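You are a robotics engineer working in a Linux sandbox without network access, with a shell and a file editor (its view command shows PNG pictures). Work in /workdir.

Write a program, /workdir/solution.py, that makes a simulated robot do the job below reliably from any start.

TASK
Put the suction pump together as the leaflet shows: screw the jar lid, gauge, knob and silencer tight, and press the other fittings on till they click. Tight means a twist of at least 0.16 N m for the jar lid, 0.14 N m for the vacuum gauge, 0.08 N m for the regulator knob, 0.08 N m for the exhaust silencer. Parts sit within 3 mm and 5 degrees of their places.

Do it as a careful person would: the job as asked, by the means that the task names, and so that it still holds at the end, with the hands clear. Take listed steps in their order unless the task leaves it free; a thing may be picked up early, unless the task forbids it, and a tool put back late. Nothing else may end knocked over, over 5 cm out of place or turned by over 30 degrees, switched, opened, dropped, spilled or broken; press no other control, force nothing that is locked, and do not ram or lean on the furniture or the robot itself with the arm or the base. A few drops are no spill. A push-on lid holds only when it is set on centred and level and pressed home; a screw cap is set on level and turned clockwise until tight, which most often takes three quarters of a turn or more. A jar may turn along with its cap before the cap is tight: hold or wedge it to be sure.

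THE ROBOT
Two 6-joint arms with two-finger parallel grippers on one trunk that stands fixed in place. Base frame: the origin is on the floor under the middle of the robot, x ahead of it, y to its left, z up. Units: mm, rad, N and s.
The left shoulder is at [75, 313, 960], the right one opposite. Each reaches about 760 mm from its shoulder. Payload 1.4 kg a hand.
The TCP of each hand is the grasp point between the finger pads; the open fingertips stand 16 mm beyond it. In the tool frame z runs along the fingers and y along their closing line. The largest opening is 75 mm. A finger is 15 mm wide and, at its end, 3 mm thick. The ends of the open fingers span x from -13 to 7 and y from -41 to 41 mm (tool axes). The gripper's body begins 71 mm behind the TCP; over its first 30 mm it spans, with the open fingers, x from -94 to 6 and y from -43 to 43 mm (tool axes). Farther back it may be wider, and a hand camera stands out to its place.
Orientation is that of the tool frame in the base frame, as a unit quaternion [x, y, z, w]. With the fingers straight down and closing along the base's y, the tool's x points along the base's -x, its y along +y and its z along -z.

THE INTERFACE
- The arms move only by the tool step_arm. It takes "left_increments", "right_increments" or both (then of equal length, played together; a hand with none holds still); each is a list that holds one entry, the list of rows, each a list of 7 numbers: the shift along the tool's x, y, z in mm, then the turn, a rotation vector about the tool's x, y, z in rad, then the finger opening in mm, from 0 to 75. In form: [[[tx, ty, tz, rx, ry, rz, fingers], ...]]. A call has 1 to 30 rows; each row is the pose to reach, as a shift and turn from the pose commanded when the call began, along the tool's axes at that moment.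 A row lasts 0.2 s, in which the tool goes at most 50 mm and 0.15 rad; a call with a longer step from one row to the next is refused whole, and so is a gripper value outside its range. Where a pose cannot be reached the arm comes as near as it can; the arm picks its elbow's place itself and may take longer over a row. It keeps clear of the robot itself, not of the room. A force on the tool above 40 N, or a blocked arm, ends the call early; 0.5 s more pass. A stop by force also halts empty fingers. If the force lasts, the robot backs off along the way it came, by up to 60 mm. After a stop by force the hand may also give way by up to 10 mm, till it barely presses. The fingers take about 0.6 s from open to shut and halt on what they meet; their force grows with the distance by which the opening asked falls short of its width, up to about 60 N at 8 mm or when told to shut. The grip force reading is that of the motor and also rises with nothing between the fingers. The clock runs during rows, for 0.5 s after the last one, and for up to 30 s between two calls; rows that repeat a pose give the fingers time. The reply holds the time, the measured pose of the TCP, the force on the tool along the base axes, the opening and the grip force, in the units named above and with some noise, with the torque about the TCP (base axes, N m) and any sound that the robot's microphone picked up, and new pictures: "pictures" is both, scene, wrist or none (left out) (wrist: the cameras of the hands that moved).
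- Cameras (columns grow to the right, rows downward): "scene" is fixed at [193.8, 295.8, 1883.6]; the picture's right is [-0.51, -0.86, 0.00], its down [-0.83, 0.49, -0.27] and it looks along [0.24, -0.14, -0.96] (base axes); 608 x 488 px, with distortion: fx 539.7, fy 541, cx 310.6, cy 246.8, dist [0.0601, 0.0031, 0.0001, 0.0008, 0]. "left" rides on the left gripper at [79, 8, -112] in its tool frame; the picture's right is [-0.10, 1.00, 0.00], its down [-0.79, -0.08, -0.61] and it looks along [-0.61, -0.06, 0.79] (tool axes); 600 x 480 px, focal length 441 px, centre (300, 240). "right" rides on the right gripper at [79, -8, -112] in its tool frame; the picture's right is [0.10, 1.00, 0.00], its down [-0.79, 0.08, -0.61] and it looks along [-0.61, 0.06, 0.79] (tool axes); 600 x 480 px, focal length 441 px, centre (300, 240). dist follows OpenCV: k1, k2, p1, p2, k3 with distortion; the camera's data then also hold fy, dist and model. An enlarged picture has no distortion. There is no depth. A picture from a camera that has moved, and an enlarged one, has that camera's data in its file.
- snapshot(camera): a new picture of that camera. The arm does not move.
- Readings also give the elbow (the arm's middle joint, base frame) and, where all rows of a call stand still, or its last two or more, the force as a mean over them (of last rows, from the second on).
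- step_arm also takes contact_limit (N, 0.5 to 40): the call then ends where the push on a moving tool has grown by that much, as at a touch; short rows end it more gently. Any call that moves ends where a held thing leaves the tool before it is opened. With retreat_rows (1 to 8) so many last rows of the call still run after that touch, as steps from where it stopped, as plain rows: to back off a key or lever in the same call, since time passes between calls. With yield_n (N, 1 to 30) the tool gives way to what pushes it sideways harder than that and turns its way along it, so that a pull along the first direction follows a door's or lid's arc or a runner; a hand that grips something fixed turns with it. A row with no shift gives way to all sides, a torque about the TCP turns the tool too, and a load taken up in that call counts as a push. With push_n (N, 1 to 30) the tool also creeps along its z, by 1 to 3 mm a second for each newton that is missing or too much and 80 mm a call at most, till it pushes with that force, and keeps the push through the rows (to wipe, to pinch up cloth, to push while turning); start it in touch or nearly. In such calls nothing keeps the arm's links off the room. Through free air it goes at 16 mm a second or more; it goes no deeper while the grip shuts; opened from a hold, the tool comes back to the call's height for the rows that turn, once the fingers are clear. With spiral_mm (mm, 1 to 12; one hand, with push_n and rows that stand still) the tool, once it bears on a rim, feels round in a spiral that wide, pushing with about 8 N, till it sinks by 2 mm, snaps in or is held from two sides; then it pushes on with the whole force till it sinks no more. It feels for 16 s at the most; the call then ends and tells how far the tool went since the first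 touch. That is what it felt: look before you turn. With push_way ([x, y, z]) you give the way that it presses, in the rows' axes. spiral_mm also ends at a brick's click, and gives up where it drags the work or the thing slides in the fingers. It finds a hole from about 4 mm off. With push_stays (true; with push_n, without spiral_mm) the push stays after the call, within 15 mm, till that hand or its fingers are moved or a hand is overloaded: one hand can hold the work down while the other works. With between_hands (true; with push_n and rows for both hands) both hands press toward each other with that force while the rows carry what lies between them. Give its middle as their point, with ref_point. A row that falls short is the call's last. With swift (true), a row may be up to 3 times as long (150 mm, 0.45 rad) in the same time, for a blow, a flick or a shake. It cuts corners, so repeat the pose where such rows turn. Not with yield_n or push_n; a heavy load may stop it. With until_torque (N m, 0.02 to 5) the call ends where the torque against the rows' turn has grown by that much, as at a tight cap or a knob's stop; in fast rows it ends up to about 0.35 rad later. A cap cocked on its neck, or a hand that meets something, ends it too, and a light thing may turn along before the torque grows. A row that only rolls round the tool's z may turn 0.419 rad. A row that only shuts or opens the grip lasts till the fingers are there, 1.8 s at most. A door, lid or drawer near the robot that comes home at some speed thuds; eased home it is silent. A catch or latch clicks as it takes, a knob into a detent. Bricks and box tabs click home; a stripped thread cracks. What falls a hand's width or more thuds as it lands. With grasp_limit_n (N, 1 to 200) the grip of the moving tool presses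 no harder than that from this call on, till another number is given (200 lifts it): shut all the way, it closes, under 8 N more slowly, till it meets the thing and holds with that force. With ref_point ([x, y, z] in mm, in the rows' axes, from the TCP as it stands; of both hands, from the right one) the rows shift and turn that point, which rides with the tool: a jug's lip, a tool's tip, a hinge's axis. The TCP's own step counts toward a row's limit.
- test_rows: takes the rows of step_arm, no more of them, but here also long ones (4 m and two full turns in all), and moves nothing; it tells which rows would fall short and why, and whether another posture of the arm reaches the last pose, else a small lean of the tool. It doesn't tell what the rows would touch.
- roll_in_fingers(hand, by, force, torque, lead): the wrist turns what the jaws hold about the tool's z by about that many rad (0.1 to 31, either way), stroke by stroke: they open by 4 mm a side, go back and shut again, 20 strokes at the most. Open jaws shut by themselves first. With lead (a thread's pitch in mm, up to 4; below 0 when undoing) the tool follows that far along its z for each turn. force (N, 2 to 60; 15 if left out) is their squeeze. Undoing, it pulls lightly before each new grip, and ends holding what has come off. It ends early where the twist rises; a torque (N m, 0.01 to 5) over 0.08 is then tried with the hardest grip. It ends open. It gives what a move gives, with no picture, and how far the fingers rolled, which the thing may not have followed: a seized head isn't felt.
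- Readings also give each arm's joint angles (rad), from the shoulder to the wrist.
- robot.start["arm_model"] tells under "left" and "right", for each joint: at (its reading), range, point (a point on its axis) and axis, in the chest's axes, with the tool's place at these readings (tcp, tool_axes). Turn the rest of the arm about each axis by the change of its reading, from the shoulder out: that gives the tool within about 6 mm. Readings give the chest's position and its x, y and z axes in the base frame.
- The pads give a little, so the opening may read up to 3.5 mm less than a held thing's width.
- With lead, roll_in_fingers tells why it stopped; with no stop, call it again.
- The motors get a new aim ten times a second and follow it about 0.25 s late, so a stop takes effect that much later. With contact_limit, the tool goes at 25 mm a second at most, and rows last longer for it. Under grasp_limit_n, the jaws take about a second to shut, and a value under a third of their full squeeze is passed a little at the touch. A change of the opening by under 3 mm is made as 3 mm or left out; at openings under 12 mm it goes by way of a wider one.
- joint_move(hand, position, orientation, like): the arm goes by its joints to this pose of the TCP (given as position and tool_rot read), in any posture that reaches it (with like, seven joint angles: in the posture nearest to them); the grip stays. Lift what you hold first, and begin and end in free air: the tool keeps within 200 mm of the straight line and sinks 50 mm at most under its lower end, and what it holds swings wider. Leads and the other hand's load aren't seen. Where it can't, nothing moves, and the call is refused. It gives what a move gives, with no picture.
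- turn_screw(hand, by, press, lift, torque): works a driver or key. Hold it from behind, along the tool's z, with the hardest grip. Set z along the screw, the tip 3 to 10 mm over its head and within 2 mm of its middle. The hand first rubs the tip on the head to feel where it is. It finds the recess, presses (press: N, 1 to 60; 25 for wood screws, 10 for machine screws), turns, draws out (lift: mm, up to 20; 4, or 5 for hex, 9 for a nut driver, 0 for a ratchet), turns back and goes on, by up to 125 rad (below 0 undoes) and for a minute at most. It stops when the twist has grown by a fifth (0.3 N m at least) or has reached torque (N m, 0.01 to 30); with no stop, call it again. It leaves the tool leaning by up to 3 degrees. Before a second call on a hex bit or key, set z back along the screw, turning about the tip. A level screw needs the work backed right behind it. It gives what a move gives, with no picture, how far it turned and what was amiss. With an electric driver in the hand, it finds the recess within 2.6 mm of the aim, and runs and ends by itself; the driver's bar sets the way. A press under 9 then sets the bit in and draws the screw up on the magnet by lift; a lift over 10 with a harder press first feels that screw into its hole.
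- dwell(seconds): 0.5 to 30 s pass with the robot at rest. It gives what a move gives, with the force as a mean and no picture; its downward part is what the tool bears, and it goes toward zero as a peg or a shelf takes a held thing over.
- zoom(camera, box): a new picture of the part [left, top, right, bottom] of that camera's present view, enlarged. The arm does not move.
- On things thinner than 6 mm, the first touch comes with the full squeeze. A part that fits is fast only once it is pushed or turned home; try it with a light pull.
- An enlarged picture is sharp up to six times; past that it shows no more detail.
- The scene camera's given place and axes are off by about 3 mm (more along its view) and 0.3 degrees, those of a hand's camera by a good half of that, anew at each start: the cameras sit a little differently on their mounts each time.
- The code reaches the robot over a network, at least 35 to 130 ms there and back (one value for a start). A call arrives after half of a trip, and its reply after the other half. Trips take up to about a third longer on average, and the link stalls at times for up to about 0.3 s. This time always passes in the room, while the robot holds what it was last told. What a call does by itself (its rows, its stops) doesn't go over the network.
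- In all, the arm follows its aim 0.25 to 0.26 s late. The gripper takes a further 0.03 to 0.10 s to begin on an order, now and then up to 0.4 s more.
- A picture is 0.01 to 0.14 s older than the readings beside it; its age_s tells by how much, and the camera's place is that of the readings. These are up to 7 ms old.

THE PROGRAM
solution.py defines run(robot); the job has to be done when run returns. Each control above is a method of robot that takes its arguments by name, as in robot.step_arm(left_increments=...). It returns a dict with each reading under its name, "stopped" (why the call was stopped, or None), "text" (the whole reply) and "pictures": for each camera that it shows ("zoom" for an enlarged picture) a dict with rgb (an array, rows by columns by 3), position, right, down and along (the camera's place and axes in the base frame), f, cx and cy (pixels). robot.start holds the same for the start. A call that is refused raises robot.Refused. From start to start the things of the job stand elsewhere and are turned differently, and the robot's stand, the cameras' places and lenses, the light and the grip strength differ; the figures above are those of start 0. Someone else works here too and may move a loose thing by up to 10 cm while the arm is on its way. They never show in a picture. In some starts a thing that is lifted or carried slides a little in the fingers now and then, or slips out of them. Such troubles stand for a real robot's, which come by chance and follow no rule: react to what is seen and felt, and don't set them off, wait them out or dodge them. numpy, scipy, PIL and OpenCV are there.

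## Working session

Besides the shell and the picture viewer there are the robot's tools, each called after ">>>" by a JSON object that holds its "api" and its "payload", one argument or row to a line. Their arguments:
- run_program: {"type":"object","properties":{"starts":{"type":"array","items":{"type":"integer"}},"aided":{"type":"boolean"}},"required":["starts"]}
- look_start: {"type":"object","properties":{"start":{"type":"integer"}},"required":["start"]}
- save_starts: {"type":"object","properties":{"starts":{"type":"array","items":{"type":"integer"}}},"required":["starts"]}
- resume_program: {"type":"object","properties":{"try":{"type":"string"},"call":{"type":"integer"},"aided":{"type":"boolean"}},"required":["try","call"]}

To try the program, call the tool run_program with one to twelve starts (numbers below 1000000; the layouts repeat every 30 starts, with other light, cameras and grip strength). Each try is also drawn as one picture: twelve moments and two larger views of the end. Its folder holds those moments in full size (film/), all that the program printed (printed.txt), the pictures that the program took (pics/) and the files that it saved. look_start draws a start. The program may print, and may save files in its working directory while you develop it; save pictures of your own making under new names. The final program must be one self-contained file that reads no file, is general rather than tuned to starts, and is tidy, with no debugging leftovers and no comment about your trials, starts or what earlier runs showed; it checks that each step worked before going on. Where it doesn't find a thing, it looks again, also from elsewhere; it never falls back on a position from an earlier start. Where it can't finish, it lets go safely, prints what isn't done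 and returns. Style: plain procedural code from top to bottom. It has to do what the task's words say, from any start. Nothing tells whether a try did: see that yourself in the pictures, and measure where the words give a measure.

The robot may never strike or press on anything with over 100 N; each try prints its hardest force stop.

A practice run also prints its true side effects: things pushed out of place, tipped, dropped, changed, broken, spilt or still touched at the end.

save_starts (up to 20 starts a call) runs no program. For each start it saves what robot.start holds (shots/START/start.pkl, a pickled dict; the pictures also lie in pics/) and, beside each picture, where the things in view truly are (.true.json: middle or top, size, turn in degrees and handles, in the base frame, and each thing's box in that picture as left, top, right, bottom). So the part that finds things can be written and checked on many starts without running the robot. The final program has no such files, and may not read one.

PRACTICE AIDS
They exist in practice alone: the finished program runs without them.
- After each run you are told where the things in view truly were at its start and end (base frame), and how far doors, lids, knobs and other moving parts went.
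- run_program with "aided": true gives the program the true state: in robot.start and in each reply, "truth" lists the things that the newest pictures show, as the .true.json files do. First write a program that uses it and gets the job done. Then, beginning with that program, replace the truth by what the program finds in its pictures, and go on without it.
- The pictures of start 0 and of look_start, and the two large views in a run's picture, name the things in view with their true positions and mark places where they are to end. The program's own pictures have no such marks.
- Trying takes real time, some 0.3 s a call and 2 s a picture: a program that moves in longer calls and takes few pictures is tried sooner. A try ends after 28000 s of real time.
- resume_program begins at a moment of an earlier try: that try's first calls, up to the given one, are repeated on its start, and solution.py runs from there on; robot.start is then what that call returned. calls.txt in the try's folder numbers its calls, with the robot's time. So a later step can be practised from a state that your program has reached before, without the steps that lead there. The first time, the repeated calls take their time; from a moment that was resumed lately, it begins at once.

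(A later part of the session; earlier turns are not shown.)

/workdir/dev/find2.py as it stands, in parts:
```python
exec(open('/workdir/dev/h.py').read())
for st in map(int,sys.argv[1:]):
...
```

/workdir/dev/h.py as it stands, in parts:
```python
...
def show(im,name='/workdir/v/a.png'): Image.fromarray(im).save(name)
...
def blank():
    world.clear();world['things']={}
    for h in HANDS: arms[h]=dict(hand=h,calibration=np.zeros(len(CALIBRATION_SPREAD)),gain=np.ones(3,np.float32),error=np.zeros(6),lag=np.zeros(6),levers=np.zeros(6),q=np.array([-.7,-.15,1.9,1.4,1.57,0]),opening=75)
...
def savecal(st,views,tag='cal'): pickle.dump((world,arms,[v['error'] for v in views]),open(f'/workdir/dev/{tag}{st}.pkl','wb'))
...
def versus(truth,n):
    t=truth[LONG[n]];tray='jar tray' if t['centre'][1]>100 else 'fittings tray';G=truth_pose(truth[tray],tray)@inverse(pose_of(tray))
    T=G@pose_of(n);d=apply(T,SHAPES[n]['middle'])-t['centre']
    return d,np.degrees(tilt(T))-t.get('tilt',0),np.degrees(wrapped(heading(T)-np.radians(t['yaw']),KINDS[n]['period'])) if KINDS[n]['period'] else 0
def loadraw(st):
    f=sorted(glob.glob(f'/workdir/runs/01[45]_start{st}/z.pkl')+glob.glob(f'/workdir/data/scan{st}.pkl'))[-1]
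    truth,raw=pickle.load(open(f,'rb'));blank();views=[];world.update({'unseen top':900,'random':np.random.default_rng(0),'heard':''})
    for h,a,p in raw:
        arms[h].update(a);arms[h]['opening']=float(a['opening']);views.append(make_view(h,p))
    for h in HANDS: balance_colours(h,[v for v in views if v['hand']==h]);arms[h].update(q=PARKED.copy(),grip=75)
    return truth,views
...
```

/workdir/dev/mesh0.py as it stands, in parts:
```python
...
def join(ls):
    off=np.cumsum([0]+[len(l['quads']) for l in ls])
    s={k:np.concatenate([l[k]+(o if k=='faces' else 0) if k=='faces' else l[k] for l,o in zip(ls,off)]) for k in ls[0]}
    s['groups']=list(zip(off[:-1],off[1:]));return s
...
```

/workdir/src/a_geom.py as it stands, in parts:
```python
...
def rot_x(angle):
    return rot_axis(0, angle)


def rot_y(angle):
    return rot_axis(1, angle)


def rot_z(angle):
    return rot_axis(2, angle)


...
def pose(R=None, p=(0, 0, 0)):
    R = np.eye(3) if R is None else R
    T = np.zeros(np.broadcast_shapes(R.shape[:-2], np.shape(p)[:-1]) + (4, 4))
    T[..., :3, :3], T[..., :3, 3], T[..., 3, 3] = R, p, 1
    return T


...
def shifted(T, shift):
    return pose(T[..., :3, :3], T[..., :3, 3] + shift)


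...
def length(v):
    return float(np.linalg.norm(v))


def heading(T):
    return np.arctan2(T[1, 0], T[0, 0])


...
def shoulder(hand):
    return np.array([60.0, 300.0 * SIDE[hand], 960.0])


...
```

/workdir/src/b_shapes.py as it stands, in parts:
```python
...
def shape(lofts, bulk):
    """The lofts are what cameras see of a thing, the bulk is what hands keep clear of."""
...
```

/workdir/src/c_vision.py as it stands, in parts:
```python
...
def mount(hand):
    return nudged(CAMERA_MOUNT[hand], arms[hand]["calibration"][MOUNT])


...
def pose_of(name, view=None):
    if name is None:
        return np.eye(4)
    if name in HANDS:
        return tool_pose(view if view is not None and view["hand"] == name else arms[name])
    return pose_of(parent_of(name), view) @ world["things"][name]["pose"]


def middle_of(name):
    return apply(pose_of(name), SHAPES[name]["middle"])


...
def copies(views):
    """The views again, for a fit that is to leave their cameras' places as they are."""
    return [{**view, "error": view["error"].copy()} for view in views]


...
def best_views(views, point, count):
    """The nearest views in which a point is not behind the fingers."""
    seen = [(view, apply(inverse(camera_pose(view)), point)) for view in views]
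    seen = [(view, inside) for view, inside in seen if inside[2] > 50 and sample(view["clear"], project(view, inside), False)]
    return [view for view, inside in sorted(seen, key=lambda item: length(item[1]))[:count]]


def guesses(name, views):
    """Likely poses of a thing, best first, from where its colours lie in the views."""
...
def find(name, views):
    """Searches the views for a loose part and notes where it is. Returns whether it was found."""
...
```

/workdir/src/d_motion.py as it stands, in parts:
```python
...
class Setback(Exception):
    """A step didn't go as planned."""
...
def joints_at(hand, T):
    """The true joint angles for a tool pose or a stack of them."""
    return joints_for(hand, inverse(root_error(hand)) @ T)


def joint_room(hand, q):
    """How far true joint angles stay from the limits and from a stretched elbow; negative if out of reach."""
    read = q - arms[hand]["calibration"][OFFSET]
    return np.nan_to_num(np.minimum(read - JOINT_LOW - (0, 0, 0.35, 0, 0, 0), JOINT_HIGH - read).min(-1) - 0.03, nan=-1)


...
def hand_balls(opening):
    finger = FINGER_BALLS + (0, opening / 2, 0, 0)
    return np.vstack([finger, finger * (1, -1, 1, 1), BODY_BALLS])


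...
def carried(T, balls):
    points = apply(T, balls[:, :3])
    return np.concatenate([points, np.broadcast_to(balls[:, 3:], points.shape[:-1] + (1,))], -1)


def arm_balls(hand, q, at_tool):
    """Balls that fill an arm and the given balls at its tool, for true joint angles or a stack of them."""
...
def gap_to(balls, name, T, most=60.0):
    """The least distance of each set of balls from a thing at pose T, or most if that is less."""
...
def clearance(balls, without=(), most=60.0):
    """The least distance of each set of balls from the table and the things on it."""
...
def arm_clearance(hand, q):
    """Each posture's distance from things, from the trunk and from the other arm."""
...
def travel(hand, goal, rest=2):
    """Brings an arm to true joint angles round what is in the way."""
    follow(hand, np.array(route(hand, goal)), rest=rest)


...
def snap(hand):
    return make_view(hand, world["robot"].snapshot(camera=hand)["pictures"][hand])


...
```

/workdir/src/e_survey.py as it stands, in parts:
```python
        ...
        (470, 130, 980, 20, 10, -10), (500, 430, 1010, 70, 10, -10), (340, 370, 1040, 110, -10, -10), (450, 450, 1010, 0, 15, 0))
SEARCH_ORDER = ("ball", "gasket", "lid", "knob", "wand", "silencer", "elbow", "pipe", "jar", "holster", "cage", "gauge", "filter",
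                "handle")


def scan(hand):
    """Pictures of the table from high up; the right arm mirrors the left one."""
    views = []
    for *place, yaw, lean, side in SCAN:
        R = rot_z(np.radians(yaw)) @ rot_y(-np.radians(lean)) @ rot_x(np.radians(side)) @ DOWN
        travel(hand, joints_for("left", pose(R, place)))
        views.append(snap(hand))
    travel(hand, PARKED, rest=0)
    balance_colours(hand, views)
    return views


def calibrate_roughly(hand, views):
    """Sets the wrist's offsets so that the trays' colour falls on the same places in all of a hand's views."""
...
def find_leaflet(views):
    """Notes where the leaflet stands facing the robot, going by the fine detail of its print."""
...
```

```bash
cd /workdir && cat >> src/e_survey.py <<'EOF'


def find_landmarks(views):
    """Finds the pump and the trays, and calibrates the arms on them. Returns whether the pictures bear that out."""
    world["things"].clear()
    pumps, trays = guesses("pump", views), guesses("jar tray", views)
    trays = trays[:1] + [T for T in trays if length(T[:3, 3] - trays[0][:3, 3]) > 250][:1]
    if len(trays) < 2:
        return False
    rough = {hand: arms[hand]["calibration"].copy() for hand in HANDS}
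    for pump in pumps[:3]:
        for name, T in zip(LANDMARKS, [pump] + trays):
            put(name, T)
        support = fit(views, dict.fromkeys(LANDMARKS, STANDING), (40,) + WIDE, calibrate=True)
        if all(support[name][0] > KINDS[name]["proof"] for name in LANDMARKS):
            tell_trays_apart(views)
            return True
        for hand in HANDS:
            arms[hand]["calibration"] = rough[hand].copy()
    return False


def tell_trays_apart(views):
    """Settles which tray is which, and which way round each lies, by where their sockets show."""
    places = [world["things"].pop(name)["pose"] for name in TRAYS]
    best = {}
    for k, T in enumerate(places):
        for name in TRAYS:
            trials = []
            for turned in (T, T @ pose(rot_z(np.pi))):
                put(name, turned)
                share, count = fit(copies(best_views(views, T[:3, 3], 8)), {name: FIXED}, (1,), steady=True)[name]
                trials.append(((share - 0.25) * count, turned))
            best[name, k] = max(trials, key=lambda trial: trial[0])
            del world["things"][name]
    order = max(((0, 1), (1, 0)), key=lambda order: sum(best[key][0] for key in zip(TRAYS, order)))
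    for name, k in zip(TRAYS, order):
        put(name, best[name, k][1])


def viewpoint(hand, point, distances, cost):
    """The cheapest free posture in which a hand's camera sees a point past the fingers, or None."""
    yaw, lean, side, distance = world["random"].uniform((-2, -0.5, -0.6, distances[0]), (2, 0.9, 0.6, distances[1]), (1500, 4)).T
    offset = point - shoulder(hand)
    R = rot_z(np.arctan2(offset[1], offset[0]) + yaw) @ rot_y(-lean) @ rot_x(side) @ DOWN
    sight = R @ (-0.4, 0, 0.917)
    q = joints_at(hand, pose(R, point - sight * distance[:, None] - R @ mount(hand)[:3, 3]))
    usable = np.flatnonzero((joint_room(hand, q) > 0.04) & (sight[:, 2] < -0.4))
    for k in usable[np.argsort(cost(q[usable], sight[usable]))][:80]:
        line = np.c_[point - sight[k] * np.arange(50, distance[k], 10)[:, None]]
        if arm_clearance(hand, q[k]) > 32 and clearance(np.c_[line, np.zeros(len(line))]) > 8:
            return q[k]
    return None


def look_from_elsewhere(hand, point, views, distances=(200, 380)):
    """Adds a picture of a point, taken in a posture unlike those of the views so far."""
    earlier = np.array([view["q"] for view in views if view["hand"] == hand] + [PARKED])

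    def cost(q, sight):
        return 0.3 * np.linalg.norm(q - arms[hand]["q"], axis=1) - np.linalg.norm((q[:, None] - earlier) * (1, 1, 1, 2, 1.5, 0.5), axis=2).min(1)

    goal = viewpoint(hand, point, distances, cost)
    if goal is not None:
        travel(hand, goal)
        views.append(snap(hand))


def survey():
    """Calibrates the arms and finds the pump, the trays, the leaflet and the parts."""
    for hand in HANDS:
        travel(hand, PARKED, rest=0)
    views = []
    for hand in HANDS:
        own = scan(hand)
        calibrate_roughly(hand, own)
        views += own
    if not find_landmarks(views):
        raise Setback("the pump and the trays were not found")
    find_leaflet(views)
    found = [name for name in SEARCH_ORDER if find(name, views)]
    world["unseen top"] = TABLE_Z - 60
    for hand in HANDS:
        for opening in (50, 25, 0, 75):
            arms[hand]["grip"] = opening
            look_from_elsewhere(hand, middle_of("pump") + 45 * UP, views)
    fit(views, {**dict.fromkeys(LANDMARKS, STANDING), **dict.fromkeys(found, RESTING)}, (6, 3, 1.6, 1, 1), calibrate=True)
    return views
EOF
python - <<'EOF'
s=open('/workdir/src/e_survey.py').read()
s=s.replace('''

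def scan(hand)''','''SEARCH_ORDER = ("ball", "gasket", "lid", "knob", "wand", "silencer", "elbow", "pipe", "jar", "holster", "cage", "gauge", "filter",
                "handle")


def scan(hand)''',1)
open('/workdir/src/e_survey.py','w').write(s)
EOF
cat > src/f_plan.py <<'EOF'

# ---------------------------------------------------------------- how each part is held and where it goes

ANY, ACROSS = tuple(range(24)), (0, 12)
STEP = np.pi / 12
LEANS = np.radians((-150, -130, -110, -90, -70, -50, -33, -22, -11, 0, 10, 20, 30, 40, 48, 55, 63, 75, 90, 110, 130, 150))
PAD = np.array([0.0, 0, 8])


def hold(x, z, width, sides=ANY, cost=0.0, final=True):
    """A place for the pads on a part, the azimuths (in steps) that suit it, and whether the part can be fitted so."""
    return {"at": np.array([x, 0, z], float), "width": width, "sides": list(sides), "cost": cost, "final": final}


def job(way, on, at, entry, holds, squeeze=30, stands=True):
    """How a part is fitted, on what and where, and from how far above that its seat guides it."""
    return {"way": way, "on": on, "at": np.array(at, float), "entry": entry, "holds": holds, "squeeze": squeeze, "stands": stands}


JOBS = {
    "jar": job("set", "pump", POCKET, 35, [hold(0, 70, 56, (0, 6, 12, 18)), hold(0, 94, 48, cost=1)], 25),
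    "cage": job("set", "jar", (0, 0, 64), 36, [hold(0, 47.5, 24)], 25),
    "ball": job("release", "cage", (0, 0, 46), 2, [hold(0, 11, 16)], 15),
    "gasket": job("set", "cage", (0, 0, 38), 10, [hold(0, 7, 47.6)], 5),
    "lid": job("screw", "jar", (0, 0, 89), 18, [hold(0, 15, 58)]),
    "silencer": job("screw", "pump", SILENCER_STUD, 11.5, [hold(0, 30, 25), hold(0, 8, 21, final=False)]),
    "knob": job("screw", "pump", KNOB_STUD, 11.5, [hold(0, 21, 28)]),
    "gauge": job("screw", "pump", GAUGE_STUD, 11.5, [hold(0, 22, 43.6)]),
    "elbow": job("press", "lid", (0, -20.3, 26.3), 13.5, [hold(0, 17, 14, (23, 0, 1, 11, 12, 13))]),
    "filter": job("press", "pump", FILTER_PORT, 12.2, [hold(0, 41, 10.8), hold(0, 22, 44, cost=0.3)], stands=False),
    "holster": job("press", "pump", HOLSTER_SOCKET, 24.7, [hold(0, 72, 23.6), hold(0, 30, 23.6, final=False)]),
    "pipe": job("press", "pump", (-46.3, 0, DECK + 32), 14,
                [hold(0, 41.3, 11.8, ACROSS), hold(-41.5, 10, 15.4, final=False), hold(41.5, 10, 18, final=False)]),
    "wand": job("press", "holster", (0, 0, 4), 81, [hold(0, 107, 14.8), hold(0, 77, 14.8, final=False)], stands=False),
    "handle": job("press", "pump", (45.15, 59.9, DECK), 15.1,
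                  [hold(0, 57, 17.4, ACROSS), hold(-42, 26, 15.8, final=False), hold(42, 26, 15.8, final=False)], stands=False),
}


def seat_poses(name):
    """The poses, alike by symmetry, in which a part may be put on."""
    base = pose_of(JOBS[name]["on"]) @ pose(None, JOBS[name]["at"])
    period = STEP if JOBS[name]["way"] == "screw" else KINDS[name]["period"] or STEP
    return base @ pose(rot_z(np.arange(0, 6.28, period)))


def grasps_of(name):
    """Tool poses in a part's frame, by hold, lean and azimuth."""
    R = rot_z(STEP * np.arange(24)) @ rot_y(-LEANS)[:, None] @ DOWN
    return np.array([pose(R, place["at"] - R @ PAD) for place in JOBS[name]["holds"]])


def opening_for(width):
    return min(width + 22, 75)


def grasp_costs(name):
    """What each grasp costs in itself; infinite where it doesn't suit or the hand would meet the part."""
    grasps = grasps_of(name)
    costs = np.full(grasps.shape[:3], np.inf)
    for k, place in enumerate(JOBS[name]["holds"]):
        balls = carried(grasps[k][:, place["sides"]], hand_balls(place["width"] + 3))
        costs[k][:, place["sides"]] = np.where(gap_to(balls, name, np.eye(4), 2) > -1, place["cost"], np.inf)
    return costs


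def pose_costs(hand, T, opening, without):
    """What it costs to have the tool at each pose and to back out of it; infinite where it can't."""
    backed = T @ pose(None, (0, 0, -35))
    q = joints_at(hand, T)
    room = np.minimum(joint_room(hand, q), joint_room(hand, joints_at(hand, backed)))
    low = carried(T, BODY_BALLS)
    usable = (room > 0) & ((low[..., 2] - low[..., 3]).min(-1) > TABLE_Z + 3)
    costs = np.full(room.shape, np.inf)
    if usable.any():
        T, q, balls = T[usable], q[usable], hand_balls(opening)
        at = arm_balls(hand, q, balls)
        grown = at + np.where(at[..., 3:] > 10, (0, 0, 0, 4), 0)
        beside = np.minimum(clearance(at + (0, 0, 9, 0), without, 14), clearance(carried(backed[usable], balls), without, 14))
        downward = np.arccos(np.clip(-T[:, 2, 2], -1, 1))
        cost = (downward ** 2 + 0.4 * (q[:, 4] - np.pi / 2) ** 2 + 0.08 * q[:, 5] ** 2 + 0.05 / (room[usable] + 0.03)
                + 6 / np.maximum(beside, 1))
        costs[usable] = np.where((clearance(grown, without, 2) > -1.5) & (beside > 2), cost, np.inf)
    return costs


def lifting_costs(hand, T, rise):
    """Nothing where the tool can go straight up from each pose, else infinite."""
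    return np.where(joint_room(hand, joints_at(hand, shifted(T, rise * UP))) > 0, 0, np.inf)


def stroke_lengths(costs):
    """For each azimuth, how many steps the tool can turn clockwise from there."""
    free = np.stack([np.roll(costs, k, -1) < np.inf for k in range(13)])
    return np.maximum(np.cumprod(free, 0).sum(0) - 1, 0)


def fitting_costs(hand, name, T, width):
    """What it costs to fit a part with the tool at poses that are listed by azimuth along the last axis."""
    work = JOBS[name]
    costs = pose_costs(hand, T, min(width + 12, 75), [name]) + lifting_costs(hand, T, work["entry"] + 12)
    if work["way"] == "screw":
        steps = stroke_lengths(costs)
        costs = np.where(steps >= 2, 0.5 * costs + 6 / np.maximum(steps, 1), np.inf)
    return costs


def seat_costs(hand, name):
    """What it costs to fit a part with each grasp."""
    grasps, seats = grasps_of(name), seat_poses(name)
    costs = np.full(grasps.shape[:3], np.inf)
    for k, place in enumerate(JOBS[name]["holds"]):
        if place["final"]:
            costs[k] = fitting_costs(hand, name, seats[0] @ grasps[k], place["width"])
    if name == "ball":
        return np.full(costs.shape, costs.min())
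    return np.min([np.roll(costs, k, -1) for k in range(0, 24, 24 // len(seats))], 0)


def pick_costs(hand, name, T):
    """What it costs to pick a part at pose T up with each grasp."""
    grasps, costs = grasps_of(name), grasp_costs(name)
    for k, place in enumerate(JOBS[name]["holds"]):
        suits = costs[k] < np.inf
        tools = T @ grasps[k][suits]
        costs[k][suits] += pose_costs(hand, tools, opening_for(place["width"]), [name]) + lifting_costs(hand, tools, 50)
    return costs
EOF
cat > dev/pl.py <<'EOF'
exec(open('/workdir/dev/h.py').read())
for st in map(int,sys.argv[1:]):
    blank();w,a,_=pickle.load(open(f'dev/sv{st}.pkl','rb'));world.update(w);arms.update(a);t0=time.time();o=[]
    for n in PARTS:
        P={h:pick_costs(h,n,pose_of(n)) for h in HANDS};S={h:seat_costs(h,n)+grasp_costs(n)*0 for h in HANDS}
        S={h:np.nan_to_num(S[h],nan=np.inf,posinf=np.inf) for h in HANDS}
        h=min(HANDS,key=lambda h:(P[h]+S[h]).min());D=P[h]+S[h];k=np.unravel_index(D.argmin(),D.shape)
        if D.min()<np.inf: o.append('%s:%s%d/%.0f'%(n[:4],h[0].upper(),round(np.degrees(LEANS[k[1]])),D.min()))
        else: o.append('%s:[p%s s%s]'%(n[:4],''.join(h[0].upper() for h in HANDS if P[h].min()<np.inf),''.join(h[0].upper() for h in HANDS if S[h].min()<np.inf)))
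        put(n,pose(None,JOBS[n]['at'] if n!='ball' else (0,0,3)),JOBS[n]['on'])
    print(st,round(time.time()-t0),*o)
EOF
(python -W ignore dev/pl.py 0 1 2 3 4 > /tmp/a.txt & python -W ignore dev/pl.py 7 8 9 11 13 > /tmp/b.txt; wait); cat /tmp/a.txt /tmp/b.txt
```

```text
0 3 jar:L30/2 cage:L30/2 ball:L0/1 gask:L20/1 lid:L20/2 sile:[pLR sL] knob:L40/2 gaug:L30/2 elbo:[p s] filt:L20/1 hols:L40/2 pipe:[pLR sLR] wand:R30/2 hand:[pLR sL]
1 4 jar:L30/2 cage:L40/2 ball:L0/2 gask:L40/3 lid:L40/3 sile:[pR sLR] knob:R40/3 gaug:R40/2 elbo:[p s] filt:R30/2 hols:L48/3 pipe:[pLR sL] wand:R30/2 hand:R40/3
2 4 jar:L10/1 cage:L20/1 ball:L0/1 gask:L10/1 lid:L10/1 sile:[pR sLR] knob:R30/2 gaug:R10/1 elbo:[p s] filt:R-33/2 hols:L10/1 pipe:[pR sLR] wand:[pR sL] hand:[p sR]
3 2 jar:L30/2 cage:L30/2 ball:L0/2 gask:L30/2 lid:L30/2 sile:[pLR sLR] knob:L30/2 gaug:L40/2 elbo:[p s] filt:R48/2 hols:[pL s] pipe:[pR sL] wand:R90/8 hand:[pR sLR]
4 3 jar:L20/1 cage:L20/1 ball:L0/1 gask:L10/1 lid:L10/1 sile:R90/6 knob:R30/2 gaug:R40/3 elbo:[p s] filt:R30/2 hols:L-11/2 pipe:[p sLR] wand:R30/2 hand:[pR sL]
7 4 jar:L10/1 cage:L20/1 ball:L0/1 gask:L20/1 lid:L20/2 sile:R75/3 knob:R10/2 gaug:R10/2 elbo:[p s] filt:R10/1 hols:L20/3 pipe:[pLR sLR] wand:R20/1 hand:R20/1
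8 4 jar:L10/1 cage:L10/1 ball:L0/1 gask:L10/1 lid:L0/1 sile:[pLR sL] knob:L30/2 gaug:L20/2 elbo:[p s] filt:L10/1 hols:L30/2 pipe:R30/2 wand:R20/1 hand:L40/2
9 2 jar:L63/5 cage:L55/3 ball:L0/2 gask:[pL sLR] lid:[pL sR] sile:[p sLR] knob:L40/2 gaug:R40/3 elbo:[p s] filt:R40/2 hols:[pL sR] pipe:[pR sL] wand:R48/2 hand:R30/2
11 3 jar:L10/1 cage:L20/1 ball:L0/1 gask:L0/1 lid:L0/1 sile:[p sLR] knob:L10/1 gaug:R0/1 elbo:[p s] filt:L10/1 hols:L30/4 pipe:[pR sLR] wand:L75/5 hand:[pR sLR]
13 3 jar:L20/1 cage:L20/1 ball:L0/1 gask:L20/2 lid:L30/2 sile:[pLR sLR] knob:R40/2 gaug:R20/2 elbo:[p s] filt:R20/1 hols:L-22/3 pipe:[pR sLR] wand:R20/1 hand:R10/1
```

```bash
cd /workdir && python - <<'EOF'
s=open('src/f_plan.py').read()
s=s.replace("(23, 0, 1, 11, 12, 13)","(5, 6, 7, 17, 18, 19)")
s=s.replace('''def opening_for(width):
    return min(width + 22, 75)


''','')
s=s.replace('opening_for(place["width"])','place["width"]').replace("min(width + 12, 75)","width")
s=s.replace("def pose_costs(hand, T, opening, without):","def pose_costs(hand, T, width, without):").replace("hand_balls(opening)\n        at","hand_balls(width + 10)\n        at")
open('src/f_plan.py','w').write(s)
EOF
cat > dev/sv.py <<'EOF'
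exec(open('/workdir/dev/h.py').read())
for st in map(int,sys.argv[1:]):
    truth,views=loadraw(st);t0=time.time()
    for h in HANDS: calibrate_roughly(h,[v for v in views if v['hand']==h])
    assert find_landmarks(views);find_leaflet(views)
    found=[n for n in SEARCH_ORDER if find(n,views)]
    fit(views,{**dict.fromkeys(LANDMARKS,STANDING),**dict.fromkeys(found,RESTING)},(3,1.6,1,1),True)
    E=np.array([np.r_[versus(truth,n)] for n in found])
    print(st,round(time.time()-t0),len(found),[round(np.degrees(heading(pose_of(n)))) for n in TRAYS],pose_of(TRAYS[0])[1,3].round(),E.mean(0)[:3].round(1),E.std(0)[:3].round(1),[(n,e.round().tolist()) for n,e in zip(found,E) if length(e[:3])>3 or abs(e[3])>2.5 or abs(e[4])>5])
    savecal(st,views,'sv')
EOF
(python dev/sv.py 0 1 2 3 4 > /tmp/a.txt & python dev/sv.py 7 8 9 11 13 > /tmp/b.txt; wait); cat /tmp/a.txt /tmp/b.txt
(python -W ignore dev/pl.py 0 1 2 3 4 > /tmp/a.txt & python -W ignore dev/pl.py 7 8 9 11 13 > /tmp/b.txt; wait); cat /tmp/a.txt /tmp/b.txt | grep -o -E '^[0-9]+|[a-z]+:\[[^]]*\]|elbo[^ ]*' | tr '\n' ' '
```

```text
0 55 13 [-91, -91] 488.0 [ 0.6  0.  -0.5] [1.1 0.6 1.1] [('ball', [2.0, -0.0, -4.0, 0.0, 0.0])]
1 53 14 [-90, -83] 352.0 [ 0.1 -0.8 -1.1] [0.7 0.4 0.9] [('elbow', [-0.0, -1.0, -3.0, 1.0, -2.0])]
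2 53 14 [-88, -92] 296.0 [ 0.7 -0.3 -1.2] [0.6 1.  1. ] [('holster', [1.0, -1.0, -3.0, 0.0, 0.0])]
3 54 14 [-86, -87] 443.0 [ 0.5 -0.1 -0.5] [0.7 0.8 0.7] []
4 56 13 [-99, -90] 340.0 [ 1.7 -1.1 -0.8] [0.9 1.1 1.5] [('ball', [2.0, -2.0, -2.0, 0.0, 0.0]), ('knob', [1.0, -2.0, 3.0, 4.0, 0.0]), ('elbow', [1.0, -3.0, -1.0, 0.0, -1.0]), ('pipe', [2.0, 1.0, -3.0, 2.0, 0.0]), ('holster', [3.0, -1.0, -2.0, 1.0, 0.0]), ('handle', [3.0, -0.0, -2.0, -3.0, -0.0])]
7 53 10 [2, -92] 355.0 [-67.6  -4.2  -4.3] [202.4  71.1   8.8] [('gasket', [-15.0, -14.0, -5.0, 3.0, 0.0]), ('elbow', [14.0, 145.0, -1.0, 0.0, -93.0]), ('holster', [-674.0, -172.0, -31.0, 87.0, 0.0])]
8 49 14 [-94, -90] 479.0 [ 0.1 -0.1 -0.1] [1.1 1.  1.5] [('holster', [2.0, 2.0, -4.0, 0.0, 0.0])]
9 53 14 [-86, -90] 362.0 [ 0.7 -1.  -0.5] [1.  0.9 0.8] [('ball', [2.0, -3.0, -2.0, 0.0, 0.0]), ('cage', [2.0, -2.0, -1.0, 0.0, 0.0])]
11 52 14 [-90, -89] 458.0 [ 0.4 -0.8  0.1] [1.1 1.  1.6] [('knob', [-1.0, -1.0, -2.0, 8.0, 0.0]), ('jar', [1.0, -2.0, 3.0, 2.0, -0.0]), ('holster', [3.0, -2.0, 1.0, 1.0, 0.0]), ('cage', [1.0, -3.0, 2.0, 2.0, 0.0])]
13 52 14 [-93, -87] 341.0 [ 0.2 -0.5 -1.3] [0.5 0.7 1.2] [('elbow', [-0.0, -0.0, -4.0, 1.0, 3.0])]Traceback (most recent call last):
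  File "/workdir/dev/pl.py", line 5, in <module>
    P={h:pick_costs(h,n,pose_of(n)) for h in HANDS};S={h:seat_costs(h,n)+grasp_costs(n)*0 for h in HANDS}
                        ~~~~~~~^^^
  File "/workdir/src/c_vision.py", line 57, in pose_of
    return pose_of(parent_of(name), view) @ world["things"][name]["pose"]
                                            ~~~~~~~~~~~~~~~^^^^^^
KeyError: 'jar'
Traceback (most recent call last):
  File "/workdir/dev/pl.py", line 5, in <module>
    P={h:pick_costs(h,n,pose_of(n)) for h in HANDS};S={h:seat_costs(h,n)+grasp_costs(n)*0 for h in HANDS}
                        ~~~~~~~^^^
  File "/workdir/src/c_vision.py", line 57, in pose_of
    return pose_of(parent_of(name), view) @ world["things"][name]["pose"]
                                            ~~~~~~~~~~~~~~~^^^^^^
KeyError: 'cage'
```

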